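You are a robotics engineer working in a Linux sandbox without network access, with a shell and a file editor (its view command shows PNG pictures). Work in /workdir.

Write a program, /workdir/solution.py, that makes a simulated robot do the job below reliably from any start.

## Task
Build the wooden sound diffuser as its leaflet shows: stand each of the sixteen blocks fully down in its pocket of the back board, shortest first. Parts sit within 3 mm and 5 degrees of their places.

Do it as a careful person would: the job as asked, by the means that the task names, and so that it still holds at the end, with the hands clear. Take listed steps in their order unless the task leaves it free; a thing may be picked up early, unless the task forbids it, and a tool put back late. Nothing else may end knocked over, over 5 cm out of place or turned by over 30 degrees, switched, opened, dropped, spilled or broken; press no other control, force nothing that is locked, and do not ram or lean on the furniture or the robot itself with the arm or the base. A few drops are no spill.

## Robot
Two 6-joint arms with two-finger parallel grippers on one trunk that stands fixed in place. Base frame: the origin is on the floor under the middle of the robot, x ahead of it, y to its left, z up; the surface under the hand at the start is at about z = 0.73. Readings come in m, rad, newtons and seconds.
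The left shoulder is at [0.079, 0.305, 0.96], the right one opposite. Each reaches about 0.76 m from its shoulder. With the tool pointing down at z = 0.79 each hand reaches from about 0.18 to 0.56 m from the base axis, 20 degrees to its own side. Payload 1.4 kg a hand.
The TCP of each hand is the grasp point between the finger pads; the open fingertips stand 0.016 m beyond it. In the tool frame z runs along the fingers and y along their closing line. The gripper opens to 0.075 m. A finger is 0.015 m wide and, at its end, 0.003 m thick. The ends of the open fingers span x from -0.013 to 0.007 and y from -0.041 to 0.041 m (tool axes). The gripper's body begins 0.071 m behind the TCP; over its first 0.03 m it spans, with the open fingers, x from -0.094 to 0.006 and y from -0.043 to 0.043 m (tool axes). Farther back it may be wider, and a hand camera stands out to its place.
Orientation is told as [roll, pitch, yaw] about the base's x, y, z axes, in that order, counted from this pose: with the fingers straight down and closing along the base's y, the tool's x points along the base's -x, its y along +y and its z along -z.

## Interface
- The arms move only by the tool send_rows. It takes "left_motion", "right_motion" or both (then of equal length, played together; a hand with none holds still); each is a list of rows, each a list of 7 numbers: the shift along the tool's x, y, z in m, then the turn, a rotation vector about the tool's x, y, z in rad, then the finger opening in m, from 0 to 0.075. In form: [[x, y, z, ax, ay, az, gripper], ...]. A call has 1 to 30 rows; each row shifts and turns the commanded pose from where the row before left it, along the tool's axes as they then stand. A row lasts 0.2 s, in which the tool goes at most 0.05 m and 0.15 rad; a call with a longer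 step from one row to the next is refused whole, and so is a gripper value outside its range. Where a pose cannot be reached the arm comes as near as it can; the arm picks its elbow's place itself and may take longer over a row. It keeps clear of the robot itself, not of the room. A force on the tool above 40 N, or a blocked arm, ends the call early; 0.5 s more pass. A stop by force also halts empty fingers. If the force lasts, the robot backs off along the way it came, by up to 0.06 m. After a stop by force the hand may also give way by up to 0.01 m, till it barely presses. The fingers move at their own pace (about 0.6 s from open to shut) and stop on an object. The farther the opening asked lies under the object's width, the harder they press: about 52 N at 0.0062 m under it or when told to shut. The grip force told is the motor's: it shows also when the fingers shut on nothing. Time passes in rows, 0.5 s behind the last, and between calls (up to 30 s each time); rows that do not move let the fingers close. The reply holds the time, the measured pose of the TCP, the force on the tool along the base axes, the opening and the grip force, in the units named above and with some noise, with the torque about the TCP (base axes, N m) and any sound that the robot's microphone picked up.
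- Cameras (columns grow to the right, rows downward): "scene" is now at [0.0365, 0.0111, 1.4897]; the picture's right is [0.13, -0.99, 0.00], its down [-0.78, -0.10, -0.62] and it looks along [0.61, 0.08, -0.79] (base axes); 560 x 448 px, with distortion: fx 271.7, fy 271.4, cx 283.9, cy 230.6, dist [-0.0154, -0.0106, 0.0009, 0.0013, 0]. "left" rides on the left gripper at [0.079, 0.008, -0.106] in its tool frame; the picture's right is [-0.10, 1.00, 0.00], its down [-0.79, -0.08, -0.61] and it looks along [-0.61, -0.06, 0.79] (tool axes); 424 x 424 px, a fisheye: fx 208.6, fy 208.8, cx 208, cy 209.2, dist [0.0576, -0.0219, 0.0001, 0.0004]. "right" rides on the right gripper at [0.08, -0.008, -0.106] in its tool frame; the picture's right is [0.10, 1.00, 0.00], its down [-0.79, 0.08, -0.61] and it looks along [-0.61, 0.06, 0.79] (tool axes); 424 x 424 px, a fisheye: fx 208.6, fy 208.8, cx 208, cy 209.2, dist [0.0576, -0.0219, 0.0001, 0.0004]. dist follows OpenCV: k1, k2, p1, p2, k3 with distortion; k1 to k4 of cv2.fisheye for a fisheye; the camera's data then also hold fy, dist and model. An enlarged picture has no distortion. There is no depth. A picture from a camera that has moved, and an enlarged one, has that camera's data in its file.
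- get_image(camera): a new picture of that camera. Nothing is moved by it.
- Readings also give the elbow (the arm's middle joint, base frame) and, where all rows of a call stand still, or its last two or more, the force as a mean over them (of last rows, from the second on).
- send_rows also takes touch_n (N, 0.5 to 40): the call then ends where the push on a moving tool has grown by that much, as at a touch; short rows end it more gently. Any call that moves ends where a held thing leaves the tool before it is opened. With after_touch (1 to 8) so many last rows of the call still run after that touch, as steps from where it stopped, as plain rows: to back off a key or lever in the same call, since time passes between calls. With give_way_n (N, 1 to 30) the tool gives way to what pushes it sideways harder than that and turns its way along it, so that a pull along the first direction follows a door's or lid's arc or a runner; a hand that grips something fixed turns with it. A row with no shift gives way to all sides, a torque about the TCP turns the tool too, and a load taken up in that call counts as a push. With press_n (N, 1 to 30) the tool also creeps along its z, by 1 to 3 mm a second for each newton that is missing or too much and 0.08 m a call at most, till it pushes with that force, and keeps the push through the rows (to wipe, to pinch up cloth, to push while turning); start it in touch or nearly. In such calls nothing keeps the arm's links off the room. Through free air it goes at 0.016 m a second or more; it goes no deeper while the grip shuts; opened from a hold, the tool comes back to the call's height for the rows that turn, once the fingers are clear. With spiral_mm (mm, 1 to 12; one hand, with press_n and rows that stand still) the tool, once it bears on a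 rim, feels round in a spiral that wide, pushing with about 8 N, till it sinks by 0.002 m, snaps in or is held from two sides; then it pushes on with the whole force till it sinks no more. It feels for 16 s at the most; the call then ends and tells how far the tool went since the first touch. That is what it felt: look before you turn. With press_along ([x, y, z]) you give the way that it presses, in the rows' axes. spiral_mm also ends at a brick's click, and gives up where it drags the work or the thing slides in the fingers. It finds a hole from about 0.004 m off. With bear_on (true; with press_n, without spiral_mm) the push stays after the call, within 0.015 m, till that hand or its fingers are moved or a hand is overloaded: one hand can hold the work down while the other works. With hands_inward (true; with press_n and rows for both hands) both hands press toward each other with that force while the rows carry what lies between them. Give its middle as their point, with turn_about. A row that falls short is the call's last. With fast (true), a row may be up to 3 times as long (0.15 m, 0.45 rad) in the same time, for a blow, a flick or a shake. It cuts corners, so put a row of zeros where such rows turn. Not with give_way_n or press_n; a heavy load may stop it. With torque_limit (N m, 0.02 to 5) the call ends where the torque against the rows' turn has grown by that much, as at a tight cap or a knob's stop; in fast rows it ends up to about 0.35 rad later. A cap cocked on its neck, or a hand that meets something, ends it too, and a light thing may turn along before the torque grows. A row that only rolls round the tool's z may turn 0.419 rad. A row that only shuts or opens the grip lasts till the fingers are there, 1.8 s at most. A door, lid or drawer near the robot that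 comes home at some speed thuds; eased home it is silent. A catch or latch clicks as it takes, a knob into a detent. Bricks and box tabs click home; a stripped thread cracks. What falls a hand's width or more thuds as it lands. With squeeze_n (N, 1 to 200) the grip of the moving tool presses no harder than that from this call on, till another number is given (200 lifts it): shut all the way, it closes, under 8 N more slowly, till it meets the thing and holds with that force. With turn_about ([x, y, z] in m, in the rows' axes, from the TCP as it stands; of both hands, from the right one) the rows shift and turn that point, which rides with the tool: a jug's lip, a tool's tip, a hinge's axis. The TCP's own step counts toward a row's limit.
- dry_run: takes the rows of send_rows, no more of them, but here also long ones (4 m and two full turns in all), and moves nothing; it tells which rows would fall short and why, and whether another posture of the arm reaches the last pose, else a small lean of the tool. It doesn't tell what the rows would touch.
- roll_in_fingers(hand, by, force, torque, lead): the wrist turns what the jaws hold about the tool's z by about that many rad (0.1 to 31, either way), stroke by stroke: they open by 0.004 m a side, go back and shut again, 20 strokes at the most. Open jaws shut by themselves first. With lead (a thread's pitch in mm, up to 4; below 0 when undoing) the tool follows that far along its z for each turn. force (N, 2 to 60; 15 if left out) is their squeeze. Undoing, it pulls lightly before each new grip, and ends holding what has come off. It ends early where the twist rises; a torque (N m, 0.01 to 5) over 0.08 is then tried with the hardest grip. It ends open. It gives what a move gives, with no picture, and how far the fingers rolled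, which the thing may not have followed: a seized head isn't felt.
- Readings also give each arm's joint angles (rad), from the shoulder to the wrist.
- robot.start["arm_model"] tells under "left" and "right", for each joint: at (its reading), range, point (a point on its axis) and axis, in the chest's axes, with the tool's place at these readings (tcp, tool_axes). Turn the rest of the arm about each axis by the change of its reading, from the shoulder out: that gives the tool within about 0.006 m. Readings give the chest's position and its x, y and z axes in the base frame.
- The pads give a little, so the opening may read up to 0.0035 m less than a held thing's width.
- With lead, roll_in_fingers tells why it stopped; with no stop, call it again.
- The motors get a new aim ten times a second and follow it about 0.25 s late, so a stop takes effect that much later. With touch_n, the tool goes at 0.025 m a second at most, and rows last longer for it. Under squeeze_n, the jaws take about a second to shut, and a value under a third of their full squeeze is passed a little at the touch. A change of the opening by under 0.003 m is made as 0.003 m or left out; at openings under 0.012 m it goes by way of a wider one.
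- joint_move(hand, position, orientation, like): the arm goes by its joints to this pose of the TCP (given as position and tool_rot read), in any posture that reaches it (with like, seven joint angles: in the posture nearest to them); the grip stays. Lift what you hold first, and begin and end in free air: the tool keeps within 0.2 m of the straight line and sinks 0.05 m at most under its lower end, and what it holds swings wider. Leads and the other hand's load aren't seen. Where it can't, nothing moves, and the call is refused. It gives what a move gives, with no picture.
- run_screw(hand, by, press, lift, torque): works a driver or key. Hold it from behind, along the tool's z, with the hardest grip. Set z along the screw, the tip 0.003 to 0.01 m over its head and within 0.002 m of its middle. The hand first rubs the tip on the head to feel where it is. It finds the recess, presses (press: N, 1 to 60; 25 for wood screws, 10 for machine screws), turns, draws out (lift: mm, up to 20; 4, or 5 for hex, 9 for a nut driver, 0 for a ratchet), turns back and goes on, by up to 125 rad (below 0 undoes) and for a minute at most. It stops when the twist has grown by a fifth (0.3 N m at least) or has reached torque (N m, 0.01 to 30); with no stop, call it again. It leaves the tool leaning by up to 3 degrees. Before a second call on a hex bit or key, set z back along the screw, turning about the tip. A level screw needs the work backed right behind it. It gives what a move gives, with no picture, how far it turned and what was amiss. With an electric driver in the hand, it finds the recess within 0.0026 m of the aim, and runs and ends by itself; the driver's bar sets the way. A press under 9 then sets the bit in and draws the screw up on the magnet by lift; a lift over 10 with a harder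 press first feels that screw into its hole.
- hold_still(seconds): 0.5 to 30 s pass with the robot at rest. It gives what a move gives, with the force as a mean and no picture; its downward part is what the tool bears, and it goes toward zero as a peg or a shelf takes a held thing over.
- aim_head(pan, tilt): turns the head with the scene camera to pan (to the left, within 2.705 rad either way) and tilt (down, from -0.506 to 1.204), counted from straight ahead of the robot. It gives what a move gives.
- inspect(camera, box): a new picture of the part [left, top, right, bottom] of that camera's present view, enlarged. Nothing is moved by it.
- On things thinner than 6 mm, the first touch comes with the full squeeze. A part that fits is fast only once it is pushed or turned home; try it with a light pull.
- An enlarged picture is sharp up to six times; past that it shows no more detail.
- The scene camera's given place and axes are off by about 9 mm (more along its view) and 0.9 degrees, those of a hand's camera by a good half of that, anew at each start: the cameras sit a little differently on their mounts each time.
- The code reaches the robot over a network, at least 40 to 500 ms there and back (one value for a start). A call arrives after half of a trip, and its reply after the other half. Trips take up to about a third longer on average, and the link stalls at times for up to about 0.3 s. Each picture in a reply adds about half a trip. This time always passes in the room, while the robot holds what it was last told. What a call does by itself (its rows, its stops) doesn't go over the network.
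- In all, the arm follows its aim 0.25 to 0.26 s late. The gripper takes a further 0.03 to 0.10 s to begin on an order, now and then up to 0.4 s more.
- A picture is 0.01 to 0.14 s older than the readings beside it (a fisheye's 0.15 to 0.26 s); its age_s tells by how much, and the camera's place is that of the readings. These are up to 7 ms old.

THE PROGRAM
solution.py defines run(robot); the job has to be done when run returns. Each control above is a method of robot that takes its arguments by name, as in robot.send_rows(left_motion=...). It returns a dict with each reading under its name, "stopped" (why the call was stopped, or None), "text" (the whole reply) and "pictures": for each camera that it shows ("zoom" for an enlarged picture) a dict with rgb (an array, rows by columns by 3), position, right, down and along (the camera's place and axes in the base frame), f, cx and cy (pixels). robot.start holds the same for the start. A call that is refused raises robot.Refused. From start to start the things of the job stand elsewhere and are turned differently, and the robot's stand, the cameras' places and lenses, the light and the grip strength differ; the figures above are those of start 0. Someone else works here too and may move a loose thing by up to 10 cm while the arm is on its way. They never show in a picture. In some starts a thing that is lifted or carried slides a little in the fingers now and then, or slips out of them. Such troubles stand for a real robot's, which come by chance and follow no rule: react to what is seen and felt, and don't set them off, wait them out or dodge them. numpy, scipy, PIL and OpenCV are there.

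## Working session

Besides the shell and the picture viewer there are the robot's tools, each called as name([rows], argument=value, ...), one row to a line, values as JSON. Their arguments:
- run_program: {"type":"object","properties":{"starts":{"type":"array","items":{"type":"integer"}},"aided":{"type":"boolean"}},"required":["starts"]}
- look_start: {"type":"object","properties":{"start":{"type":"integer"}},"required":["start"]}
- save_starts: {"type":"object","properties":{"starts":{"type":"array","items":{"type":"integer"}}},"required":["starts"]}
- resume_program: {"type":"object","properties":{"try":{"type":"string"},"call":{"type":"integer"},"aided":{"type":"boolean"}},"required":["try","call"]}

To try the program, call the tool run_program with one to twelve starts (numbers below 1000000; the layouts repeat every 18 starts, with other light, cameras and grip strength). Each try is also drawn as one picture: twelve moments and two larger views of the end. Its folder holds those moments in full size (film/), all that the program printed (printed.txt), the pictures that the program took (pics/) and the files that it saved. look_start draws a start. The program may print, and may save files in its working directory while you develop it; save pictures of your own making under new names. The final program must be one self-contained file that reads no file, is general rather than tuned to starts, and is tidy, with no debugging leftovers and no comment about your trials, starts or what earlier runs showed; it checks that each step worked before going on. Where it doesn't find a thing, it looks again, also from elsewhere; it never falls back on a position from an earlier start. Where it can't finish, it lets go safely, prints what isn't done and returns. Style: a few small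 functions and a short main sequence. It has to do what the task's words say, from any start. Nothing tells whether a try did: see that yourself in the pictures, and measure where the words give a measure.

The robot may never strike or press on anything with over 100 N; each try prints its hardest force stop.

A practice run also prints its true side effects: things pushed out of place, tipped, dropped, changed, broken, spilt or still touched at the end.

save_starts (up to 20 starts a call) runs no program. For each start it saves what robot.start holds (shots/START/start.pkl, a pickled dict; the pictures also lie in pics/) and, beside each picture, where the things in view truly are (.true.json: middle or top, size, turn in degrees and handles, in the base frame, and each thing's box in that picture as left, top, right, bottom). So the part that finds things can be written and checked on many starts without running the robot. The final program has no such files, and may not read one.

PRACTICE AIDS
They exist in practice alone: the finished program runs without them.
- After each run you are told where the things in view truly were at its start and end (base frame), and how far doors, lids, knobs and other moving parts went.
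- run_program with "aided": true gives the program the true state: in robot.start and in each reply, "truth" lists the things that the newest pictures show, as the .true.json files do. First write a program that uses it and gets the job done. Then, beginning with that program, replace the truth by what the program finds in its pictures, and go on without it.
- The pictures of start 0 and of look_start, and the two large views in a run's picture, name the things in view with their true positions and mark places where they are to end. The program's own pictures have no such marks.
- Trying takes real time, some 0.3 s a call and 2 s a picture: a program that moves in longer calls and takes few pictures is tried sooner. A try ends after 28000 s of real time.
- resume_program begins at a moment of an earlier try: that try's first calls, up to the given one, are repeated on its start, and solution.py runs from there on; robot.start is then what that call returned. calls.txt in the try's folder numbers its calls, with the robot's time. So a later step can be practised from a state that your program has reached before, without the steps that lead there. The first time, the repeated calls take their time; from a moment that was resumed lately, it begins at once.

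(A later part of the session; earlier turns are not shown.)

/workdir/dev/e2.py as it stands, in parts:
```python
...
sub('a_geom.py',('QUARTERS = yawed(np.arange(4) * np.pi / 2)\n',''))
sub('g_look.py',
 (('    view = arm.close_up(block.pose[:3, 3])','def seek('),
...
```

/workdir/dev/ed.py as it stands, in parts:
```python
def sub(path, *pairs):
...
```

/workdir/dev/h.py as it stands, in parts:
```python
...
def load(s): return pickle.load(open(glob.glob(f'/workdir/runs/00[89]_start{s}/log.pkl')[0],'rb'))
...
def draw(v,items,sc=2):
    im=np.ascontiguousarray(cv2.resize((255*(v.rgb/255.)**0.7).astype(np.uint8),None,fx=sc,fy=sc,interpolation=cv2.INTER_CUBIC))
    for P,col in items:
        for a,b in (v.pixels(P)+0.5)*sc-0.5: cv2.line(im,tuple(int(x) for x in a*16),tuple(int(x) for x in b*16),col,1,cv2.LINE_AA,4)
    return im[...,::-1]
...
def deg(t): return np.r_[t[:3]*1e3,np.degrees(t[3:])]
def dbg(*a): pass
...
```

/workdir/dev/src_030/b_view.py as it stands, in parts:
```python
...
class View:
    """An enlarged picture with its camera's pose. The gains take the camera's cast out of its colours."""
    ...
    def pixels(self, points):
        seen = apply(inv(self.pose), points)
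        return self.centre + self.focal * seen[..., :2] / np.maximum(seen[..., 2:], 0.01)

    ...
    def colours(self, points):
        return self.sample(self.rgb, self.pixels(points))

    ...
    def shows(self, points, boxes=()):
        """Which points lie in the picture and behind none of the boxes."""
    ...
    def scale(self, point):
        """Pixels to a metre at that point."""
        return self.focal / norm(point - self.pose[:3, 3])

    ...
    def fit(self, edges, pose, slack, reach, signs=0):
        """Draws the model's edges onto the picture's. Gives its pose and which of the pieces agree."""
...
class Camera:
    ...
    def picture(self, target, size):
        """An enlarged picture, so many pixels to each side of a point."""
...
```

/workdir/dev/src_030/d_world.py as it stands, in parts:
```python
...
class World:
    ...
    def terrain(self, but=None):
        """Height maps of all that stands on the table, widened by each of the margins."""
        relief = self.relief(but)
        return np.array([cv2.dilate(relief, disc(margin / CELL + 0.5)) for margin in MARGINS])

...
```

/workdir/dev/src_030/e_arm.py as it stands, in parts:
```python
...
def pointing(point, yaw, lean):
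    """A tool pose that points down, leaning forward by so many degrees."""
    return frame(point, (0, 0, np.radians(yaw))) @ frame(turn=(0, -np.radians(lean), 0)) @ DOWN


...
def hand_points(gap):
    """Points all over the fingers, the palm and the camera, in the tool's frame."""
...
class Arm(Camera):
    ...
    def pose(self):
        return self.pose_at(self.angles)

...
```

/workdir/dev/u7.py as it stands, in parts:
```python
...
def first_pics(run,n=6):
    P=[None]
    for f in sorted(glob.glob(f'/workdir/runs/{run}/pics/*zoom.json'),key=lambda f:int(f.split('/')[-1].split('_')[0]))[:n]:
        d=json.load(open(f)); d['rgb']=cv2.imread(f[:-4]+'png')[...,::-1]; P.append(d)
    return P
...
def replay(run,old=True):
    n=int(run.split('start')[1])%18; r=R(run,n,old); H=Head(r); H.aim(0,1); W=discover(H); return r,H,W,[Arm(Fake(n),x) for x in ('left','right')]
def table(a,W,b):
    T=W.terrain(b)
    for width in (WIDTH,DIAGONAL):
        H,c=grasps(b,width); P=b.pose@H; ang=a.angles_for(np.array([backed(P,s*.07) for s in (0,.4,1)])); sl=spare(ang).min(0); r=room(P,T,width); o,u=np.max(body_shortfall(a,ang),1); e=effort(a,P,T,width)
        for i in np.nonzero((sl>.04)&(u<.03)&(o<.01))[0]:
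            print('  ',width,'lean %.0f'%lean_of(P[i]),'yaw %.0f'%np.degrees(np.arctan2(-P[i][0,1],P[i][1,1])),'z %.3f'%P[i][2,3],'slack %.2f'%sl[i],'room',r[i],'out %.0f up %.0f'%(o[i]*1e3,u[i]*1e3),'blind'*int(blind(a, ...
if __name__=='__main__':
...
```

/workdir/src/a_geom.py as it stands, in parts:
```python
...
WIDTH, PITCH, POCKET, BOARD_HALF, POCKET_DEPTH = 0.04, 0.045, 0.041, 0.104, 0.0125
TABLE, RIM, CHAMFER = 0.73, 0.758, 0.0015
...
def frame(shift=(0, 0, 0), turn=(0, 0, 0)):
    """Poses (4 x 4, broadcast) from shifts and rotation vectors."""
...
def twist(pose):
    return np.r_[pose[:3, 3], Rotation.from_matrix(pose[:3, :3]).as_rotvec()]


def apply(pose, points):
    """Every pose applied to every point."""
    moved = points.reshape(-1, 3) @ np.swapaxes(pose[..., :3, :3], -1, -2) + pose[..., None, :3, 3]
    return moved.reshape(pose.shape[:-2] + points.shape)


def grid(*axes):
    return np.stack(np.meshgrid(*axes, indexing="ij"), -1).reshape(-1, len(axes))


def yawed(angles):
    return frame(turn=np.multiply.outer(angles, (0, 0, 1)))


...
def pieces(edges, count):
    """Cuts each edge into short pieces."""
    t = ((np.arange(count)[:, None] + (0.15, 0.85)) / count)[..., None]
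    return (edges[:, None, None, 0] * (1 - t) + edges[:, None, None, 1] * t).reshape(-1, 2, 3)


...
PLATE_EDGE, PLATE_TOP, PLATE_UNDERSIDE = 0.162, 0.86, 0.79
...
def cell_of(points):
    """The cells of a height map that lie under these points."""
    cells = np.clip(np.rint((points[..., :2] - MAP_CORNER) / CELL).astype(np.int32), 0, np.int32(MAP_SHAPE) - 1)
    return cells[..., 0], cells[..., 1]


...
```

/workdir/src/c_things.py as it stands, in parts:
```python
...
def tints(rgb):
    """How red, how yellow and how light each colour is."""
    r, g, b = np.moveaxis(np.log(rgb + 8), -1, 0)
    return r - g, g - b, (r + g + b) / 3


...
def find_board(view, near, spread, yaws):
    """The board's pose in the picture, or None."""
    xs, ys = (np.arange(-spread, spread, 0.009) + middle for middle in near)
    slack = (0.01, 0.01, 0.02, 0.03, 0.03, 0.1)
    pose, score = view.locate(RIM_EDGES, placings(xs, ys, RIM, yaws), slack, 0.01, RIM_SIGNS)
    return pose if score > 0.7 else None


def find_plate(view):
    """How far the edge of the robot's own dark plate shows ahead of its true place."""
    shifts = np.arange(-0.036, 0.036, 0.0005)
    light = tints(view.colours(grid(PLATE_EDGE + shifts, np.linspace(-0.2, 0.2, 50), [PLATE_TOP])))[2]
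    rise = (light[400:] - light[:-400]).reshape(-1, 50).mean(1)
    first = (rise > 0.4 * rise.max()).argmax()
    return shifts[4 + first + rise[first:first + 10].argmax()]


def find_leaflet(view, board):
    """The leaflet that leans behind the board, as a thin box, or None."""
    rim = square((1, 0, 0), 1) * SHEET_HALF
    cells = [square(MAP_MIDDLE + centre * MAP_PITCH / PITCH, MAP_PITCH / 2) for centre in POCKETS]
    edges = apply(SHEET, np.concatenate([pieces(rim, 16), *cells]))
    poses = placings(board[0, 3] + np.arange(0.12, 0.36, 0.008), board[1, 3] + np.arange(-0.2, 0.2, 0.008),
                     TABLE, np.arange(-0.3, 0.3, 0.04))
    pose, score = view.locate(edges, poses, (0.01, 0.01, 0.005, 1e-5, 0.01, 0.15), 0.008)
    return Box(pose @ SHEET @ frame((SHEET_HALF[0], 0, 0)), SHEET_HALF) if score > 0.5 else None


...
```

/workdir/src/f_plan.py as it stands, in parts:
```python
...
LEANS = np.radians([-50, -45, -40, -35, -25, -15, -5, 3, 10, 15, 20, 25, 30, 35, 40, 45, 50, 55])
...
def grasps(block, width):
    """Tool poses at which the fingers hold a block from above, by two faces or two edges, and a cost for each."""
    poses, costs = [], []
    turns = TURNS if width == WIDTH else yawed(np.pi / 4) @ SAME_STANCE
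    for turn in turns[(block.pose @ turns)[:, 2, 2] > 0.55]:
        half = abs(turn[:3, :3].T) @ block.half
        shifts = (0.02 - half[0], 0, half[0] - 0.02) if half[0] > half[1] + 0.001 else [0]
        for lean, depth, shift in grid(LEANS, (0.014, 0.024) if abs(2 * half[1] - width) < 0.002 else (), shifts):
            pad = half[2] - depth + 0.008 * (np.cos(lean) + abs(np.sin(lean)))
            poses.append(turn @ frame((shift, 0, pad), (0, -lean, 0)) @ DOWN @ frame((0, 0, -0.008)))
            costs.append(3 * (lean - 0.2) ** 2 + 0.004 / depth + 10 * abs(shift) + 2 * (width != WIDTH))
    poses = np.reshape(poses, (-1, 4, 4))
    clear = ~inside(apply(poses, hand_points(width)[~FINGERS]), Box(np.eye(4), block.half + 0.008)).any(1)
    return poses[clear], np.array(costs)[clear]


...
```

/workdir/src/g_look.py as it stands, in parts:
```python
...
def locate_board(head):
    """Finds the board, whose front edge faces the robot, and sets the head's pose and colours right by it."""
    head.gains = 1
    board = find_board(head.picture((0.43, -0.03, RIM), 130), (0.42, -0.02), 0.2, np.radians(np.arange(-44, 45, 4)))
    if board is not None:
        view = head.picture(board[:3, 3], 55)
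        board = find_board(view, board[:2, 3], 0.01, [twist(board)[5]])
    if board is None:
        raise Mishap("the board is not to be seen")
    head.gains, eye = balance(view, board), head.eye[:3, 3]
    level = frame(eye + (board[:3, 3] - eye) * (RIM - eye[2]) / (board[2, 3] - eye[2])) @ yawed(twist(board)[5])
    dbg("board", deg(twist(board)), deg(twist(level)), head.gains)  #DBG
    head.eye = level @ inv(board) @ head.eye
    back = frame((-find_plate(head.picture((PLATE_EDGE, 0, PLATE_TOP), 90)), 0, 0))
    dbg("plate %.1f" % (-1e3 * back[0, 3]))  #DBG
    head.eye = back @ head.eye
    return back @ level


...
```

```bash
cd /workdir/dev; cat > u8.py <<'E'
from u7 import *
r,H,W,arms=replay(sys.argv[1]); v=View(r.p[6],H.gains); v.pose=H.eye
for x in np.arange(.36,.17,-.008): print('%.3f'%x,' '.join('%3d'%((W.ground[cell_of(np.array((x,y)))]-TABLE)*1e3) for y in np.arange(-.37,-.50,-.006)))
print('     ',' '.join('%3d'%(-y*1e3) for y in np.arange(-.37,-.50,-.006)))
P=pointing((.188,-.377,.784),1,-15); Q=apply(P,hand_points(.044)); T=W.terrain()[0]; d=T[cell_of(Q)]-Q[:,2]; print(Q[d>-.002].round(3),d[d>-.002])
im=draw(v,[(np.stack([Q,Q+.0005],1),(255,0,0))],4); c=(v.pixels(np.array((.27,-.42,.76)))*4).astype(int); cv2.imwrite('z.png',im[max(c[1]-500,0):c[1]+300,c[0]-450:])
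E
python u8.py 028_start94
```

```text
0.360   0   0   0   0 120 139 139 139 139 139 130 120 110 105  95  84  74  69  60 115 110 105
0.352   0   0   0 134 130 139 139 139 139 139 130 120 115   0   0   0  79  69  60 120 110 100
0.344   0   0   0 139 139 139 139 139 139 139 130   0   0   0   0   0   0  69  60  50  40  35
0.336   0   0   0   0 139 139 139 139 139   0   0   0   0   0   0   0  79  69  60  50  45  35
0.328   0   0   0   0   0   0   0   0   0   0   0   0   0   0  19  84  79  69  60  50  40  35
0.320   0   0   0   0   0   0   0   0   0   0   0   0  40  35  95  84  79  69  60  50  45  35
0.312   0   0   0   0   0   0   0   0   0   0   0  55 115 105  95  84  79  69  60  50  45  35
0.304   0   0   0   0   0   0   0   0   0   0  69 120 115 105  95  90  79  69  60  50  45  74
0.296   0   0   0   0   0   0   0   0   0   0  79 120 115 105  95   0  74  69  60  50  84  35
0.288   0   0   0   0   0   0   0   0   0   0   0 125   0   0   0   0  79  69  60  55  50  45
0.280   0   0   0   0   0   0   0   0   0   0   0   0   0   0   0   0   0  74  69  65  55  50
0.272   0   0   0   0   0   0   0   0   0   0   0   0   0   0   0   0   0   0   0   0   0   0
0.264   0   0   0   0   0   0   0   0   0   0   0   0   0   0   0   0   0   0   0   0   0   0
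0.256   0   0   0   0   0   0   0   0   0   0   0   0   0   0  24  19  19  14   4   0   0   0
0.248   0   0   0   0   0   0   0   0   0   0   0   0  45  45  40  35  29  19  14   4   0   0
0.240   0   0   0   0   0   0   0   0   0   0   0  65  65  55  50  40  29  24  14  24  29  24
0.232   0   0   0   0   0   0   0   0   0   0   0  74  69  60  50  45  35  55  50  45  40  35
0.224   0   0   0   0   0   0   0   0   0   0   0  79  69  79  84  79  74  65  60  55  45  35
0.216   0   0   0   0   0   0   0   0   0   0   0   0   0   0   0  84  79  69  60  50  40  24
0.208   0   0   0   0   0   0   0   0   0   0   0   0   0   0   0   0   0   0   0   0   0   0
0.200   0   0   0   0   0   0   0   0   0   0   0   0   0   0   0   0   0   0   0   0   0   0
0.192   0   0   0   0   0   0   0   0   0   0   0   0   0   0   0   0   0   0   0   0   0   0
0.184   0   0   0   0   0   0   0   0   0   0   0   0   0   0   0   0   0   0   0   0   0   0
0.176   0   0   0   0   0   0   0   0   0   0   0   0   0   0   0   0   0   0   0   0   0   0
      370 376 382 388 394 400 406 412 418 424 430 436 442 448 454 460 466 472 478 484 490 496
[[ 0.293 -0.432  0.819]
 [ 0.301 -0.433  0.827]
 [ 0.238 -0.354  0.806]
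 [ 0.252 -0.354  0.811]
 [ 0.261 -0.354  0.818]
 [ 0.237 -0.354  0.796]
 [ 0.245 -0.354  0.799]
 [ 0.255 -0.354  0.801]
 [ 0.231 -0.324  0.817]
 [ 0.23  -0.337  0.802]
 [ 0.238 -0.332  0.806]
 [ 0.252 -0.324  0.811]
 [ 0.26  -0.321  0.818]
 [ 0.236 -0.34   0.796]
 [ 0.245 -0.337  0.799]
 [ 0.254 -0.332  0.801]] [0.041 0.033 0.014 0.009 0.002 0.024 0.021 0.019 0.003 0.018 0.014 0.009 0.002 0.024 0.021 0.019]
```

View /workdir/dev/z.png

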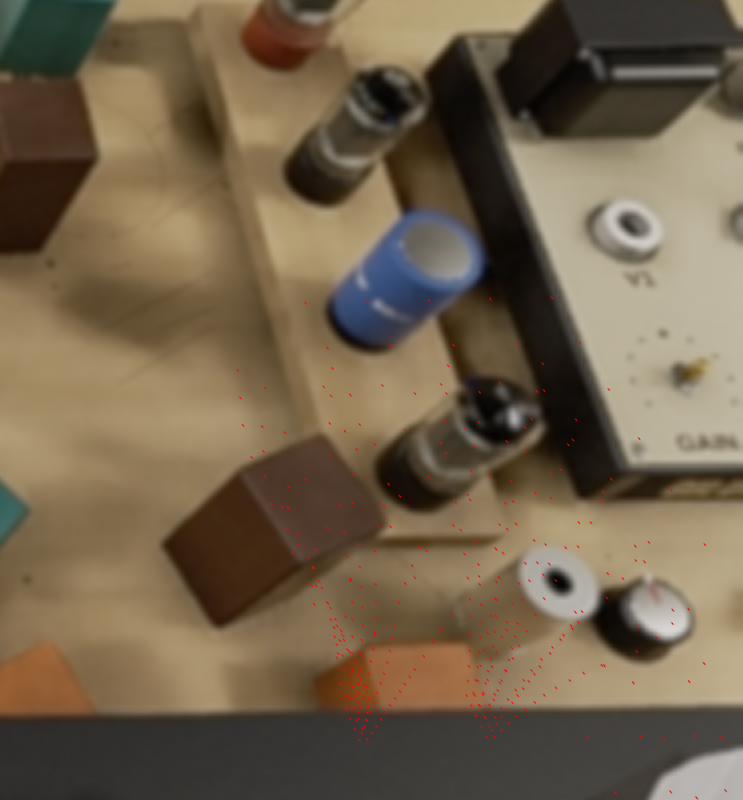

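```bash
cd /workdir/dev; cat > u9.py <<'E'
from u7 import *
TC=pickle.load(open('truecam.pkl','rb')); R=[]
for run in sorted(glob.glob('../runs/02[01234578]_start*')):
    run=run.split('/')[-1]; s=int(run.split('start')[1])%18; P=first_pics(run)
    v=View(P[2]); b=find_board(View(P[1]),(0.42,-0.02),0.2,np.radians(np.arange(-44,45,4))); b=find_board(v,b[:2,3],0.01,[twist(b)[5]])
    eye=v.pose[:3,3]; level=frame(eye+(b[:3,3]-eye)*(RIM-eye[2])/(b[2,3]-eye[2]))@yawed(twist(b)[5])
    u=View(P[6]); u.pose=level@inv(b)@v.pose
    if not u.shows(np.array((PLATE_EDGE-.036,0,PLATE_TOP))): continue
    p=find_plate(u); edge=pieces(np.array([[(PLATE_EDGE,-0.25,PLATE_TOP),(PLATE_EDGE,0.25,PLATE_TOP)]]),50)
    q,ag=u.fit(edge,frame((p,0,0)),(0.01,1e-5,1e-5,1e-5,1e-5,0.03),0.006); L=inv(q)@level
    R.append((s,(L-TC[s][1])[0,3]*1e3,np.degrees(twist(L)[5]),np.degrees(twist(TC[s][1])[5]),np.degrees(twist(level)[5]),ag.mean()))
R=np.array(R); print(R[np.argsort(R[:,0])].round(2))
E
python u9.py
```

```text
[[ 0.   -1.64 -0.07  0.06 -0.54  1.  ]
 [ 0.   -1.79 -0.04  0.06  0.79  1.  ]
 [ 0.   -1.69 -0.01  0.06 -0.34  1.  ]
 [ 0.   -1.75 -0.04  0.06 -0.33  1.  ]
 [ 0.   -1.66 -0.02  0.06 -0.32  1.  ]
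 [ 1.   -1.86 -0.06  0.02 -1.03  1.  ]
 [ 1.   -1.48 -0.05  0.02 -0.69  1.  ]
 [ 2.   -1.62 -0.04  0.05 -0.89  1.  ]
 [ 4.   -1.17 -0.01 -0.03  0.58  0.94]
 [ 4.   -1.2  -0.   -0.03  0.58  0.96]
 [ 4.   -1.7  -0.   -0.03  0.57  1.  ]
 [ 4.   -1.54 -0.04 -0.03 -0.    0.96]
 [ 4.   -1.17 -0.01 -0.03  0.58  0.94]
 [ 4.   -1.54 -0.04 -0.03 -0.    0.96]
 [ 4.   -1.5   0.01 -0.03 -0.97  1.  ]
 [ 5.   -1.8  -0.04 -0.05  0.17  1.  ]
 [ 6.   -2.36 -0.01  0.04  0.39  1.  ]
 [ 6.   -1.67 -0.01  0.04 -0.32  0.98]
 [ 6.   -1.79  0.05  0.04 -0.33  0.9 ]
 [ 6.   -2.17  0.01  0.04  0.62  1.  ]
 [ 6.   -2.07  0.    0.04  0.62  1.  ]
 [ 6.   -2.06  0.01  0.04  0.62  1.  ]
 [ 7.   -1.5  -0.01  0.05 -0.03  1.  ]
 [ 7.   -1.69 -0.05  0.05  1.12  1.  ]
 [ 8.   -1.89 -0.05  0.04 -0.52  1.  ]
 [12.   -1.97 -0.01 -0.04  0.62  1.  ]
 [12.   -2.   -0.03 -0.04 -1.78  1.  ]
 [12.   -1.94 -0.01 -0.04  0.62  1.  ]
 [12.   -2.   -0.02 -0.04 -1.78  1.  ]
 [13.   -1.5  -0.04  0.04  0.11  1.  ]
 [14.   -1.46 -0.04  0.08  0.1   1.  ]
 [15.   -1.67 -0.01  0.04  0.39  1.  ]
 [15.   -1.7  -0.01  0.04  0.41  1.  ]
 [15.   -1.6   0.    0.04 -0.1   0.96]
 [15.   -1.48 -0.01  0.04 -0.94  1.  ]
 [15.   -1.66  0.02  0.04 -0.09  0.96]
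 [15.   -1.7  -0.01  0.04  0.41  1.  ]
 [17.   -1.49 -0.02  0.03 -0.69  0.98]
 [17.   -1.53 -0.01  0.03 -0.7   0.98]
 [17.   -1.39 -0.01  0.03 -0.43  0.94]
 [17.   -1.53 -0.01  0.03 -0.7   0.98]
 [17.   -1.46 -0.02  0.03 -0.7   0.98]]
```

```bash
cd /workdir/dev; python - <<'E'
from ed import sub
sub('c_things.py',
(('def find_plate(','def find_leaflet'),'''def find_plate(view):
    """The pose in which the picture shows the robot's base frame, from the edge of its dark plate."""
    edge = pieces(np.array([[(PLATE_EDGE, side, PLATE_TOP) for side in (-0.22, 0.22)]]), 44)
    poses = frame(np.outer(np.arange(-0.036, 0.036, 0.001), (1, 0, 0)))
    light = tints(view.colours(apply(poses, edge.mean(1))))[2].mean(1)
    rise = light[4:] - light[:-4]
    return view.fit(edge, poses[4 + (rise > 0.4 * rise.max()).argmax()], (0.01, *[1e-5] * 4, 0.03), 0.007)[0]


'''))
sub('g_look.py',
('''    back = frame((-find_plate(head.picture((PLATE_EDGE, 0, PLATE_TOP), 90)), 0, 0))
    dbg("plate %.1f" % (-1e3 * back[0, 3]))  #DBG
''','''    back = inv(find_plate(head.picture((PLATE_EDGE, 0, PLATE_TOP), 130)))
    dbg("plate", deg(twist(back)), deg(twist(back @ level)))  #DBG
'''))
sub('f_plan.py',
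('''        shifts = (0.02 - half[0], 0, half[0] - 0.02) if half[0] > half[1] + 0.001 else [0]
        for lean, depth, shift in grid(LEANS, (0.014, 0.024) if abs(2 * half[1] - width) < 0.002 else (), shifts):''',
'''        play = (width == WIDTH) * max(half[0] - 0.02, 0.009 * (block.pose[0, 3] < 0.21))
        depths = (0.014, 0.024) if abs(2 * half[1] - width) < 0.002 else ()
        for lean, depth, shift in grid(LEANS, depths, (-play, 0, play) if play > 0.001 else [0]):'''),
('10 * abs(shift) + 2','0.5 * (shift != 0) + 2'))
sub('/workdir/dev/u9.py',("p=find_plate(u); edge=","q=find_plate(u); edge="),("q,ag=u.fit(edge,frame((p,0,0)),(0.01,1e-5,1e-5,1e-5,1e-5,0.03),0.006); ","ag=q;"),("print(R[np.argsort(R[:,0])].round(2))","print(R[:,1:3].min(0),R[:,1:3].max(0))"))
sub('/workdir/dev/u7.py',("(u<.03)&(o<.01)","(u<.01)&(o<.005)&(r>0)"),("'z %.3f'%P[i][2,3]","'x %.3f z %.3f'%tuple(P[i][[0,2],3])"))
E
python u9.py; python u7.py 028_start94 021_start40 020_start22 024_start94 023_start76
```

```text
[-2.38  -0.078] [-1.185  0.088]
028_start94 14 [-1.185 -6.336] [ 0.184 -0.379]
   0.04 lean -5 yaw -0 x 0.175 z 0.783 slack 0.40 room 0.002 out -3 up -37 blind cost 23.1
   0.04 lean -5 yaw -0 x 0.175 z 0.773 slack 0.38 room 0.002 out -3 up -27 blind cost 23.0
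   0.04 lean 3 yaw -0 x 0.183 z 0.782 slack 0.32 room 0.006 out 2 up -26 blind cost inf
   0.04 lean 3 yaw -0 x 0.192 z 0.782 slack 0.35 room 0.002 out -1 up -26 blind cost 22.9
   0.04 lean 3 yaw -0 x 0.183 z 0.772 slack 0.30 room 0.004 out -5 up -16 blind cost 10.3
   0.04 lean 10 yaw -0 x 0.191 z 0.783 slack 0.25 room 0.008 out 1 up -12 blind cost inf
   0.04 lean 10 yaw -0 x 0.191 z 0.773 slack 0.23 room 0.006 out 1 up -2 blind cost inf
021_start40 14 [-1.708  4.089] [ 0.183 -0.369]
   0.04 lean -5 yaw 0 x 0.175 z 0.783 slack 0.39 room 0.002 out -2 up -37 blind cost 23.1
   0.04 lean -5 yaw 0 x 0.175 z 0.773 slack 0.38 room 0.002 out -2 up -27 blind cost 23.0
   0.04 lean 3 yaw 0 x 0.183 z 0.782 slack 0.31 room 0.002 out 2 up -26 blind cost inf
   0.04 lean 3 yaw 0 x 0.183 z 0.772 slack 0.30 room 0.002 out -5 up -16 blind cost 22.3
   0.04 lean 10 yaw 0 x 0.191 z 0.783 slack 0.25 room 0.002 out 1 up -12 blind cost inf
   0.04 lean 10 yaw 0 x 0.191 z 0.773 slack 0.23 room 0.002 out 1 up -2 blind cost inf
020_start22 14 [-1.506 -3.388] [ 0.184 -0.376]
   0.04 lean -5 yaw 0 x 0.175 z 0.783 slack 0.40 room 0.002 out -2 up -37 blind cost 23.1
   0.04 lean -5 yaw 0 x 0.175 z 0.773 slack 0.38 room 0.002 out -2 up -27 blind cost 23.0
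   0.04 lean 3 yaw 0 x 0.183 z 0.782 slack 0.31 room 0.008 out 2 up -26 blind cost inf
   0.04 lean 3 yaw 0 x 0.183 z 0.772 slack 0.30 room 0.004 out -5 up -16 blind cost 10.3
   0.04 lean 10 yaw 0 x 0.191 z 0.783 slack 0.25 room 0.008 out 1 up -12 blind cost inf
   0.04 lean 10 yaw 0 x 0.191 z 0.773 slack 0.23 room 0.008 out 1 up -2 blind cost inf
024_start94 14 [-1.189 -6.338] [ 0.184 -0.379]
   0.04 lean -5 yaw -0 x 0.175 z 0.783 slack 0.40 room 0.002 out -3 up -37 blind cost 23.1
   0.04 lean -5 yaw -0 x 0.175 z 0.773 slack 0.38 room 0.002 out -3 up -27 blind cost 23.0
   0.04 lean 3 yaw -0 x 0.183 z 0.782 slack 0.32 room 0.006 out 2 up -26 blind cost inf
   0.04 lean 3 yaw -0 x 0.192 z 0.782 slack 0.35 room 0.002 out -1 up -26 blind cost 22.9
   0.04 lean 3 yaw -0 x 0.183 z 0.772 slack 0.30 room 0.004 out -5 up -16 blind cost 10.3
   0.04 lean 10 yaw -0 x 0.191 z 0.783 slack 0.25 room 0.008 out 1 up -12 blind cost inf
   0.04 lean 10 yaw -0 x 0.191 z 0.773 slack 0.23 room 0.006 out 1 up -2 blind cost inf
023_start76 14 [-1.549 -7.251] [ 0.183 -0.38 ]
   0.04 lean -5 yaw -0 x 0.175 z 0.783 slack 0.39 room 0.004 out -2 up -37 blind cost 11.1
   0.04 lean -5 yaw -0 x 0.175 z 0.773 slack 0.38 room 0.004 out -2 up -27 blind cost 11.0
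   0.04 lean 3 yaw -0 x 0.183 z 0.782 slack 0.31 room 0.008 out 2 up -26 blind cost inf
   0.04 lean 3 yaw -0 x 0.192 z 0.782 slack 0.34 room 0.004 out -0 up -26 blind cost 10.9
   0.04 lean 3 yaw -0 x 0.183 z 0.772 slack 0.30 room 0.006 out -4 up -16 blind cost 8.1
   0.04 lean 10 yaw -0 x 0.191 z 0.783 slack 0.25 room 0.008 out 1 up -12 blind cost inf
   0.04 lean 10 yaw -0 x 0.191 z 0.773 slack 0.23 room 0.006 out 1 up -2 blind cost inf
```

```bash
cd /workdir/dev; cat > u10.py <<'E'
from u7 import *
r,H,W,arms=replay('028_start94'); v=View(r.p[6],H.gains); v.pose=H.eye
c=(v.pixels(np.array((.27,-.42,.76)))*4).astype(int); e=v.pose[:3,3]
def ray(u): u=(np.array(u)+(c[0]-450,max(c[1]-500,0))+.5)/4-.5; return v.pose[:3,:3]@np.r_[(u-v.centre)/v.focal,1]
for name,base,z0,top in (('valve',(417,470),.752,(500,412)),('blue',(372,312),.752,(436,250)),('roll',(490,628),.73,(558,582))):
    d=ray(base); b=e+d*(z0-e[2])/d[2]; d=ray(top); t=e+d*norm((b-e)[:2])/norm(d[:2]); print(name,b,t,40/4/v.scale(b))
for u,z in (((383,540),.73),((500,540),.73),((497,535),.752),((195,10),.752)): d=ray(u); print(e+d*(z-e[2])/d[2])
E
python u10.py; cat ../shots/4/pics/000_scene.true.json | python -c "
import json,sys
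for t in json.load(sys.stdin)['things']: print(t['name'],t['centre'],t.get('size'),t.get('yaw'))"
```

```text
valve [ 0.286 -0.414  0.752] [ 0.284 -0.416  0.819] 0.019072211532086658
blue [ 0.358 -0.417  0.752] [ 0.357 -0.417  0.812] 0.0196220551006321
roll [ 0.228 -0.436  0.73 ] [ 0.229 -0.435  0.786] 0.019347188610332817
[ 0.265 -0.403  0.73 ]
[ 0.264 -0.451  0.73 ]
[ 0.259 -0.438  0.752]
[ 0.517 -0.378  0.752]
pale diffuser block [0.344, -0.193, 0.745] [0.04, 0.04, 0.03] -12.0
pale diffuser block [0.474, 0.177, 0.745] [0.04, 0.04, 0.03] 137.0
pale diffuser block [0.315, 0.114, 0.745] [0.04, 0.04, 0.03] -38.0
pale diffuser block [0.476, -0.212, 0.745] [0.04, 0.04, 0.03] -31.0
orange diffuser block [0.383, 0.12, 0.755] [0.04, 0.04, 0.05] -91.0
orange diffuser block [0.182, -0.228, 0.755] [0.04, 0.04, 0.05] -156.0
orange diffuser block [0.185, -0.373, 0.755] [0.04, 0.04, 0.05] 0.0
orange diffuser block [0.488, 0.011, 0.755] [0.04, 0.04, 0.05] -90.0
teal diffuser block [0.477, -0.085, 0.765] [0.04, 0.04, 0.07] 156.0
teal diffuser block [0.504, -0.301, 0.765] [0.04, 0.04, 0.07] 82.0
teal diffuser block [0.253, -0.206, 0.765] [0.04, 0.04, 0.07] -138.0
teal diffuser block [0.477, 0.094, 0.765] [0.04, 0.04, 0.07] 132.0
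dark diffuser block [0.248, -0.331, 0.775] [0.04, 0.04, 0.09] 111.0
dark diffuser block [0.387, 0.185, 0.775] [0.04, 0.04, 0.09] -88.0
dark diffuser block [0.234, 0.143, 0.775] [0.04, 0.04, 0.09] -19.0
dark diffuser block [0.411, -0.264, 0.775] [0.04, 0.04, 0.09] -179.0
```

```bash
cd /workdir/dev; ./lg 028_start109 | grep -E "MOVE|at grasp|MISHAP|FOUND|LOST|RESET|SHORT|MISS|trim" | grep -n "" | sed -n '1,400p' | awk 'NR>20' | cut -c1-130 | head -120
```

```text
21:293 p61 trim 1 [-0.01 0.24 0.25]
22:296 p61 margin 0.016 at grasp [2.8 -2.8 2.3 0.4 0.5 0.1]
23:318 p65 trim 5 [0.33 0.31 2.19]
24:334 p69 MOVE orange right 10 1.1 [0.52 -0.2 0.75] lean 15 [0.4 -0.07]
25:342 p71 trim 0 [-2.23 -0.86 -5.28]
26:345 p71 margin 0.016 at grasp [-1.3 0.8 -1.5 0.1 -0.5 0.1]
27:366 p75 trim 2 [0.2 0.16 0.62]
28:382 p79 MOVE orange left 12 1.3 [0.6 0.15 0.76] lean 30 [0.36 0.02]
29:386 p79 MISS [0.01 -0.02 0.04 -0.02 0. 0.]
30:389 p81 trim 0 [0.72 0.44 -2.83]
31:392 p81 margin 0.016 at grasp [-0.6 -0.6 -1.2 0.2 -0.1 0.1]
32:419 p85 trim 4 [0.27 -0.31 2.]
33:434 p89 MOVE orange right 1 1.4 [0.6 0.03 0.75] lean 35 [0.49 -0.02]
34:440 p89 MISS [-0.01 0.04 -0.06 0.02 -0. 0.]
35:443 p91 trim 0 [0.85 0.41 -4.27]
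36:447 p91 margin 0.016 at grasp [-2.5 1.2 -2. -0.3 -0.2 0.]
37:454 p92 MISHAP test drop
38:463 p95 FOUND orange [0.49 -0.01 0.78] [0.77 -0. 0.63]
39:463 p95 MOVE orange left None 2.9 [0.49 -0.01 0.78] lean -25 [0.45 0.19]
40:473 p97 trim 0 [1.86 -0.29 5.34]
41:476 p97 margin 0.016 at grasp [-0.4 0.1 -0.5 -0.1 -0.1 0.]
42:482 p97 RESET [-0.3 -0.3 0.3 0.1 -0. 0.]
43:482 p97 MISHAP stopped in row 7 (left hand): the held thing left the tool; the commanded pose is now the measured one
44:539 p117 FOUND orange [0.49 -0.01 0.77] [0.76 0.01 0.65]
45:544 p117 MOVE orange left None 5.0 [0.49 -0.01 0.77] lean -5 [0.45 0.19]
46:559 p119 trim 3 [0.51 0.15 -2.26]
47:562 p119 MISS [0.01 0.05 0.02 -0.01 0.07 -0.02]
48:562 p119 margin 0.008 at grasp [-1.8 -37.3 -15.5 4.4 0. 1.5]
49:562 p119 MISHAP the fingers do not get down beside the block
50:569 p121 LOST dark [0.53 0.13 0.77]
51:569 p123 FOUND dark [0.49 0.1 0.76] [0.17 0.94 0.3]
52:569 p123 MOVE orange left None 3.7 [0.49 -0.01 0.78] lean -25 [0.44 0.19]
53:589 p126 trim 3 [-1.49 0.57 -1.85]
54:592 p126 margin 0.012 at grasp [0.3 -0. 0.2 0.2 -0.1 -0.1]
55:624 p131 MOVE dark left None 1.4 [0.49 0.1 0.76] lean -55 [0.56 0.16]
56:632 p133 trim 0 [0.23 0.82 4.77]
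57:635 p133 margin 0.016 at grasp [0.7 -2.2 -0.3 0.3 -0. 0.1]
58:646 p134 MISHAP test drop
59:656 p137 FOUND dark [0.53 0.1 0.76] [0.94 0.16 0.31]
60:656 p137 MOVE dark left None 1.3 [0.53 0.1 0.76] lean -55 [0.56 0.16]
61:669 p139 trim 1 [0.84 -0.37 0.5]
62:672 p139 margin 0.016 at grasp [-1.1 0.1 -1.4 0. -0.2 -0.2]
63:702 p144 MOVE orange left 1 1.0 [0.44 0.19 0.76] lean 25 [0.49 -0.02]
64:710 p146 trim 0 [-0.02 1.53 5.84]
65:713 p146 margin 0.016 at grasp [-0.1 -2.2 0.4 0.6 0.3 0.1]
66:726 p150 trim 1 [0.04 0.37 2.6]
67:742 p154 MOVE teal right 5 0.8 [0.46 -0.23 0.76] lean 15 [0.45 -0.02]
68:754 p156 trim 2 [-0.31 0.28 -1.54]
69:756 p156 margin 0.016 at grasp [0. -2.3 5.6 -0. 0.3 0.1]
70:778 p160 trim 4 [0.21 -0.16 1.16]
71:794 p164 MOVE teal right 15 0.9 [0.3 -0.21 0.76] lean 10 [0.36 -0.11]
72:806 p166 trim 2 [0.26 -0.53 -3.98]
73:808 p166 margin 0.016 at grasp [-0.6 -2.4 4.8 0.4 0.2 0.2]
74:825 p170 trim 2 [-0.26 -0.31 -0.88]
75:840 p174 MOVE teal right 8 1.1 [0.38 -0.21 0.76] lean 15 [0.41 0.02]
76:849 p176 trim 1 [-1.8 0.47 -3.47]
77:852 p176 margin 0.016 at grasp [0.4 -0.2 2.6 0.1 0. -0.1]
78:861 p177 MISHAP test drop
79:871 p179 FOUND teal [0.34 -0.22 0.75] [0. 1. -0.]
80:871 p179 MOVE teal right 8 1.1 [0.31 0.13 0.76] lean 15 [0.41 0.02]
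81:883 p181 trim 1 [1.07 2.67 -1.79]
82:885 p181 margin 0.016 at grasp [-2.7 0.3 -3.5 -0.5 0.3 0.2]
83:912 p185 trim 4 [-0.2 -0.55 4.5]
84:928 p189 MOVE teal right None 3.8 [0.34 -0.22 0.75] lean -40 [0.53 -0.32]
85:936 p190 MISS [-0. -0.07 0.02 0.04 -0. -0.]
86:941 p191 trim 2 [-0.91 -0.48 1.39]
87:943 p191 MISS [0.01 -0.07 0.02 0.02 -0. -0.01]
88:943 p191 margin 0.016 at grasp [8.3 -3.4 6.2 0.1 1.2 0.3]
89:943 p191 MISHAP the fingers do not get down beside the block
90:950 p193 MOVE teal right None 5.3 [0.34 -0.22 0.75] lean -40 [0.53 -0.32]
91:955 p193 MISS [-0.01 -0.03 -0.01 0.04 -0. -0.]
92:958 p194 MISS [0. -0.07 0.02 0.04 -0. -0.]
93:963 p195 trim 2 [-0.43 -1.21 -2.53]
94:965 p195 MISS [0.01 -0.06 0.03 0.02 0. -0.]
95:965 p195 margin 0.016 at grasp [4. -5.5 7. 0.6 0.7 0.6]
96:965 p195 MISHAP the fingers do not get down beside the block
97:972 p197 MOVE teal right None 6.8 [0.34 -0.22 0.75] lean -40 [0.53 -0.32]
98:977 p197 MISS [-0. -0.04 0. 0.03 -0. -0.]
99:980 p198 MISS [0. -0.07 0.02 0.04 -0.01 -0.]
100:985 p199 trim 2 [-2.15 -0.41 1.79]
101:987 p199 MISS [0.02 -0.07 0.02 0.03 -0. -0.01]
102:987 p199 margin 0.016 at grasp [5.3 -5.6 7.3 0.4 0.6 0.]
103:987 p199 MISHAP the fingers do not get down beside the block
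104:994 p201 MOVE teal right None 8.3 [0.34 -0.22 0.75] lean -40 [0.53 -0.32]
105:999 p201 MISS [-0. -0.04 0.01 0.02 -0. 0.]
106:1002 p202 MISS [0.01 -0.07 0.02 0.05 -0.01 -0.01]
107:1007 p203 trim 2 [-2.05 0.49 1.44]
108:1009 p203 MISS [0.01 -0.07 0.02 0.03 -0.01 -0.]
109:1009 p203 margin 0.016 at grasp [4.9 -1.7 7.6 -0.2 0.5 0.3]
110:1009 p203 MISHAP the fingers do not get down beside the block
111:1016 p205 MOVE teal right None 9.9 [0.34 -0.22 0.75] lean -40 [0.52 -0.33]
112:1024 p206 MISS [0. -0.06 0.01 0.04 -0.01 -0.]
113:1029 p207 trim 2 [-2.46 -0.52 -3.51]
114:1031 p207 MISS [0.02 -0.06 0.03 0.02 -0.01 -0.01]
115:1031 p207 margin 0.016 at grasp [4. -5.5 7. 0.1 0.6 0.6]
116:1031 p207 MISHAP the fingers do not get down beside the block
117:1038 p209 MOVE teal right None 11.3 [0.34 -0.22 0.75] lean -40 [0.53 -0.32]
118:1043 p209 MISS [0.01 -0.04 0. 0.03 -0.01 -0.01]
119:1046 p210 MISS [0. -0.06 0.02 0.03 -0.01 -0.]
120:1051 p211 trim 2 [0.73 0.61 -1.97]
121:1053 p211 MISS [0.01 -0.07 0.02 0.04 -0.01 -0.]
122:1053 p211 margin 0.016 at grasp [5.7 -0.8 8. -0.6 0.6 0.4]
123:1053 p211 MISHAP the fingers do not get down beside the block
124:1060 p213 MOVE teal right None 12.8 [0.34 -0.22 0.75] lean -40 [0.53 -0.32]
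125:1065 p213 MISS [0.01 -0.07 0. 0.05 -0. -0.01]
126:1068 p214 MISS [0. -0.07 0.01 0.05 -0.01 -0.]
127:1073 p215 trim 2 [-1.53 0.48 -0.52]
128:1075 p215 MISS [0. -0.07 0.02 0.04 -0. -0.]
129:1075 p215 margin 0.016 at grasp [6.6 -0.8 6.5 -0.2 0.8 0.1]
130:1075 p215 MISHAP the fingers do not get down beside the block
131:1082 p217 MOVE teal right None 14.3 [0.34 -0.22 0.75] lean -40 [0.53 -0.32]
132:1087 p217 MISS [0.01 -0.05 0.01 0.03 -0.01 -0.01]
133:1090 p218 MISS [-0. -0.07 0.02 0.03 -0. 0.]
134:1095 p219 trim 2 [-2.63 0.31 4.06]
135:1097 p219 MISS [-0. -0.07 0.02 0.04 -0. -0.02]
136:1097 p219 margin 0.016 at grasp [5.8 -0.7 7.8 -0.4 0.7 -0.9]
137:1097 p219 MISHAP the fingers do not get down beside the block
138:1104 p221 MOVE teal right None 15.8 [0.34 -0.22 0.75] lean -40 [0.53 -0.32]
139:1109 p221 MISS [0.01 -0.06 0.01 0.03 -0.01 -0.01]
140:1113 p222 MISS [0. -0.06 0.01 0.04 -0.01 -0.01]
```

```bash
cd /workdir/dev; ./lg 028_start109 | grep -E "MOVE|at grasp|MISHAP|FOUND|LOST|RESET|SHORT|MISS|trim|SECOND" | awk 'NR>175' | cut -c1-130 | head -75; cat ../runs/028_start109/printed.txt | tail -5
```

```text
1354 p266 trim 4 [-0.17 -0.48 -3.52]
1371 p270 MOVE dark left 0 1.0 [0.56 0.16 0.77] lean 25 [0.5 0.02]
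1380 p272 trim 1 [1.23 0.35 2.63]
1382 p272 margin 0.016 at grasp [-1.4 -2. -0.3 0.3 -0.3 0.1]
1407 p276 trim 5 [-0.46 0.12 -0.11]
1423 p280 MOVE dark right 11 1.3 [0.57 -0.09 0.77] lean 30 [0.4 -0.11]
1434 p282 trim 1 [0.64 0.8 -3.09]
1436 p282 margin 0.016 at grasp [-3.3 1.5 -0.8 -0.5 -0.3 0.5]
1459 p286 trim 3 [-0.22 0.18 -0.72]
1467 p286 MISHAP the block turns between the fingers
1489 p290 MOVE dark right 11 1.6 [0.37 -0.25 0.78] lean -5 [0.4 -0.11]
1496 p292 trim 0 [-1.38 0.16 7.02]
1499 p292 margin 0.016 at grasp [-1.6 -0.1 0.9 -0.1 -0.1 -0.1]
1506 p293 RESET [2.8 2.4 -0.7 -0.2 0.8 0.4]
1506 p293 MISHAP stopped in row 7 (right hand): the held thing left the tool; the commanded pose is now the measured one
1514 p296 FOUND dark [0.41 -0.19 0.75] [-0. 1. -0.]
1514 p296 MOVE dark right None 3.3 [0.41 -0.19 0.75] lean -55 [0.56 -0.3]
1524 p297 MISS [-0.01 0.03 0.01 -0.04 -0. 0.]
1529 p298 trim 2 [2.76 0.78 0.92]
1532 p298 MISS [-0.01 0.03 0.01 -0.04 0. 0.]
1532 p298 margin 0.016 at grasp [-3.5 3.5 -4.5 -0.5 0.4 -0.3]
1563 p303 MOVE dark right 11 1.7 [0.57 -0.28 0.78] lean 15 [0.4 -0.11]
1568 p303 MISS [-0.02 0.05 -0.02 -0.02 -0. 0.01]
1575 p305 trim 2 [0.45 0.12 4.08]
1578 p305 margin 0.016 at grasp [-6.6 6.7 -15.6 0.1 -0.5 -0.4]
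1578 p305 MISHAP the fingers do not get down beside the block
1583 p307 MOVE dark right 11 1.7 [0.57 -0.28 0.77] lean 15 [0.4 -0.11]
1588 p307 MISS [-0.02 0.04 -0.01 -0.02 -0. 0.]
1590 p308 MISS [-0.01 0.04 -0.01 -0.02 -0. 0.01]
1595 p309 trim 2 [0.65 0.1 0.74]
1598 p309 MISS [-0.01 0.04 -0.01 -0.02 0. 0.01]
1598 p309 margin 0.016 at grasp [1.8 1.6 -18.3 -0.9 -0.5 -0.2]
1598 p309 MISHAP the fingers do not get down beside the block
1603 p311 MOVE dark right 11 2.0 [0.57 -0.28 0.77] lean -5 [0.4 -0.11]
1609 p311 MISS [-0.02 0.04 -0.01 -0.01 0. 0.02]
1616 p313 trim 2 [2.91 0.03 4.72]
1620 p313 margin 0.016 at grasp [-2.4 -1.5 -15.9 0.6 0.3 0.1]
1620 p313 MISHAP the fingers do not get down beside the block
1626 p315 MOVE dark right 11 2.1 [0.57 -0.28 0.77] lean 35 [0.4 -0.11]
1638 p317 trim 2 [0.2 0.03 0.89]
1641 p317 margin 0.016 at grasp [-5.9 0.7 -15.1 -0.7 -0.4 0.1]
1641 p317 MISHAP the fingers do not get down beside the block
1646 p319 MOVE dark right 11 2.3 [0.57 -0.28 0.77] lean 50 [0.4 -0.11]
1658 p321 trim 2 [1.27 -0.87 -0.36]
1661 p321 margin 0.016 at grasp [-8.6 2.6 -11.9 -0.8 -0.5 0.3]
1661 p321 MISHAP the fingers do not get down beside the block
1667 p323 MOVE dark right 11 2.5 [0.57 -0.28 0.77] lean -25 [0.4 -0.11]
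1680 p325 trim 2 [1.1 -0.15 3.61]
1684 p325 margin 0.016 at grasp [2.7 -2.4 -14.4 0.9 0.5 0.4]
1684 p325 MISHAP the fingers do not get down beside the block
1690 p327 MOVE dark right 11 3.2 [0.57 -0.28 0.77] lean 15 [0.4 -0.11]
1702 p329 trim 2 [2.27 0.59 -0.78]
1705 p329 margin 0.016 at grasp [-5.8 4.9 -14.7 0.2 -0.8 -0.4]
1705 p329 MISHAP the fingers do not get down beside the block
1710 p331 MOVE dark right 11 3.2 [0.57 -0.28 0.77] lean 15 [0.4 -0.11]
1715 p331 MISS [-0.02 0.05 -0.02 -0.01 0. 0.01]
1717 p332 MISS [-0.01 0.04 -0.02 -0.02 0. 0.01]
1722 p333 trim 2 [0.72 -0.21 1.77]
1725 p333 margin 0.016 at grasp [0.4 0.6 -14.6 -0.6 -0.1 -0.]
1725 p333 MISHAP the fingers do not get down beside the block
1730 p335 MOVE dark right 11 3.4 [0.57 -0.28 0.77] lean -5 [0.4 -0.11]
1739 p336 MISS [-0.01 0.04 -0.01 -0.01 -0. 0.01]
1744 p337 trim 2 [1.2 -0.23 4.24]
1746 p337 margin 0.016 at grasp [-3.7 0.4 -13.5 0.5 0.2 -0.2]
1746 p337 MISHAP the fingers do not get down beside the block
1753 p339 MOVE dark right 11 3.6 [0.57 -0.28 0.77] lean 35 [0.4 -0.11]
1765 p341 trim 2 [0.7 1.02 2.1]
1768 p341 MISS [-0.01 0.04 -0.01 -0.02 0. 0.]
1768 p341 margin 0.016 at grasp [-6. -0.2 -15. -0.8 -0.5 0.1]
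1768 p341 MISHAP the fingers do not get down beside the block
1773 p343 MOVE dark right 11 3.8 [0.57 -0.28 0.77] lean 50 [0.4 -0.11]
1785 p345 trim 2 [0.48 -0.39 -2.18]
1788 p345 margin 0.016 at grasp [-9.1 2. -11.7 -0.6 -0.4 0.2]
1788 p345 MISHAP the fingers do not get down beside the block
1794 p347 MOVE dark right 11 4.0 [0.57 -0.28 0.77] lean -25 [0.4 -0.11]
Trying anew: the fingers do not get down beside the block.
Trying anew: the fingers do not get down beside the block.
Trying anew: the fingers do not get down beside the block.
Trying anew: the fingers do not get down beside the block.
Not done: pockets still empty: dark 1
```

```bash
cd /workdir/dev; ./lg 028_start109 | awk '$1>=852 && $1<=943' | cut -c1-150; head -c 600 ../runs/028_start109/calls.txt; ls ../runs/028_start109 | grep -v -E "^v[0-9]|^st_" 
```

```text
852 p176 margin 0.016 at grasp [0.4 -0.2 2.6 0.1 0. -0.1]
854 p176 gap 39.2
856 p177 held kept 0.68 [-0.7 0.5 -0.] slid 1.00 [-2.4 1.6 1.5] SLID
856 p177 travel right lifts [0. 58.43 59.87 55.24 50.5] tries 1 lack -15.0
861 p177 MISHAP test drop
866 p177 travel right lifts [0. 0. 0. 0. 0.] tries 0 lack -91.3
871 p179 review ['3:0.83/0.47/0.5', '4:0.78/0.62/0.4', '14:0.84/0.69/0.6', '9:0.84/0.69/0.4', '7:0.86/0.78/0.7', '10:0.88/0.72/0.3', '12:0.88/0.69/0.9
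871 p179 fits scene [(0.82, True)]
871 p179 FOUND teal [0.34 -0.22 0.75] [0. 1. -0.]
871 p179 survey 10 6 {} 
871 p179 MOVE teal right 8 1.1 [0.31 0.13 0.76] lean 15 [0.41 0.02]
871 p179 travel right lifts [0. 0. 0. 0. 13.87] tries 1 lack -30.0
878 p180 look right score 0.93 fix [2.2 2.4 0.5 0.3 -0.1 -0.4]
880 p181 look right score 0.97 fix [-0. 0.3 0.6 0.1 -0. 0.1]
883 p181 trim 1 [1.07 2.67 -1.79]
885 p181 margin 0.016 at grasp [-2.7 0.3 -3.5 -0.5 0.3 0.2]
887 p181 gap 39.0
889 p182 held kept 0.86 [0.1 -1.3 0.1] slid 0.86 [0.1 -1.3 0.2] 
889 p182 travel right lifts [56.64 77.77 45.25 38.37 50.5] tries 1 lack -15.0
897 p183 look right score 0.83 fix [1.4 0.2 -0.5 0.1 0.3 -0.1]
897 p184 held kept 1.00 [-0.1 0.1 0.1] slid 1.00 [-0.7 0.6 0.6] 
903 p185 look right score 0.87 fix [1.5 -2.4 -1.9 0.2 -0.1 0.3]
912 p185 trim 4 [-0.2 -0.55 4.5]
914 p185 hover [2. 2.2 4.7 1.3 -0.1 -0.3] landed [-0.3 0.1 -2.7] [-2.7]
916 p185 force [0.5, 2.1, 8.6] j2 -0.20
916 p185 PUSHED [1.4 -0.4 -12.7 0.6 0.6 -0.4]
916 p186 held kept 1.00 [-0.7 0.6 0.1] slid 1.00 [-1. 1.1 0.2] 
916 p186 in [1.5 0.3 -13.1 0.6 0.6 -0.4]
921 p187 look right score 0.90 fix [-1.4 2.1 2.8 -0.1 0.3 -0.3]
921 p187 confirm 1 ['8:0.84/0.69/0.2']
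921 p187 travel right lifts [13.95 0. 0. 0. 0.] tries 1 lack -34.5
928 p189 review ['3:0.83/0.47/0.5', '4:0.73/0.38/0.1', '14:0.84/0.69/0.6', '9:0.80/0.69/0.8', '7:0.86/0.78/0.7', '10:0.81/0.72/0.3', '12:0.88/0.69/0.8
928 p189 survey 11 5 {} 
928 p189 MOVE teal right None 3.8 [0.34 -0.22 0.75] lean -40 [0.53 -0.32]
928 p189 travel right lifts [0. 0. 10.37 38.4 53.62] tries 1 lack -15.0
932 p190 look right score 0.85 fix [1.7 -1.7 -0.8 -0.1 -0.4 0.3]
936 p190 MISS [-0. -0.07 0.02 0.04 -0. -0.]
936 p191 look right score 0.92 fix [-0.7 -0.1 1.5 -0.1 -0. -0.1]
941 p191 trim 2 [-0.91 -0.48 1.39]
943 p191 MISS [0.01 -0.07 0.02 0.02 -0. -0.01]
943 p191 margin 0.016 at grasp [8.3 -3.4 6.2 0.1 1.2 0.3]
943 p191 MISHAP the fingers do not get down beside the block
943 p191 travel right lifts [114.21 114.28 100.64 0. 0.] tries 1 lack -15.0
1 2.1 s send_rows
2 4.6 s send_rows
3 6.0 s aim_head
4 6.1 s get_image
5 6.4 s inspect
6 9.4 s inspect
7 9.9 s inspect
8 10.9 s inspect
9 13.5 s inspect
10 15.7 s inspect
11 21.1 s send_rows
12 21.2 s inspect
13 21.7 s inspect
14 26.4 s send_rows
15 30.7 s send_rows
16 30.9 s inspect
17 31.4 s inspect
18 36.0 s send_rows
19 36.2 s inspect
20 36.7 s inspect
21 41.2 s send_rows
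22 41.4 s inspect
23 44.6 s send_rows
24 44.8 s inspect
25 47.2 s send_rows
26 49.2 s send_rows
27 51.8 s send_rows
28 53.5 s send_rows
29 55.5 s send_rows
30 55.7 s inspect
31 59.3 s send_rows
32 59.5 s inspect
33 59.9 scalls.txt
dbg.txt
film
film.png
pics
printed.txt
solution.py
```

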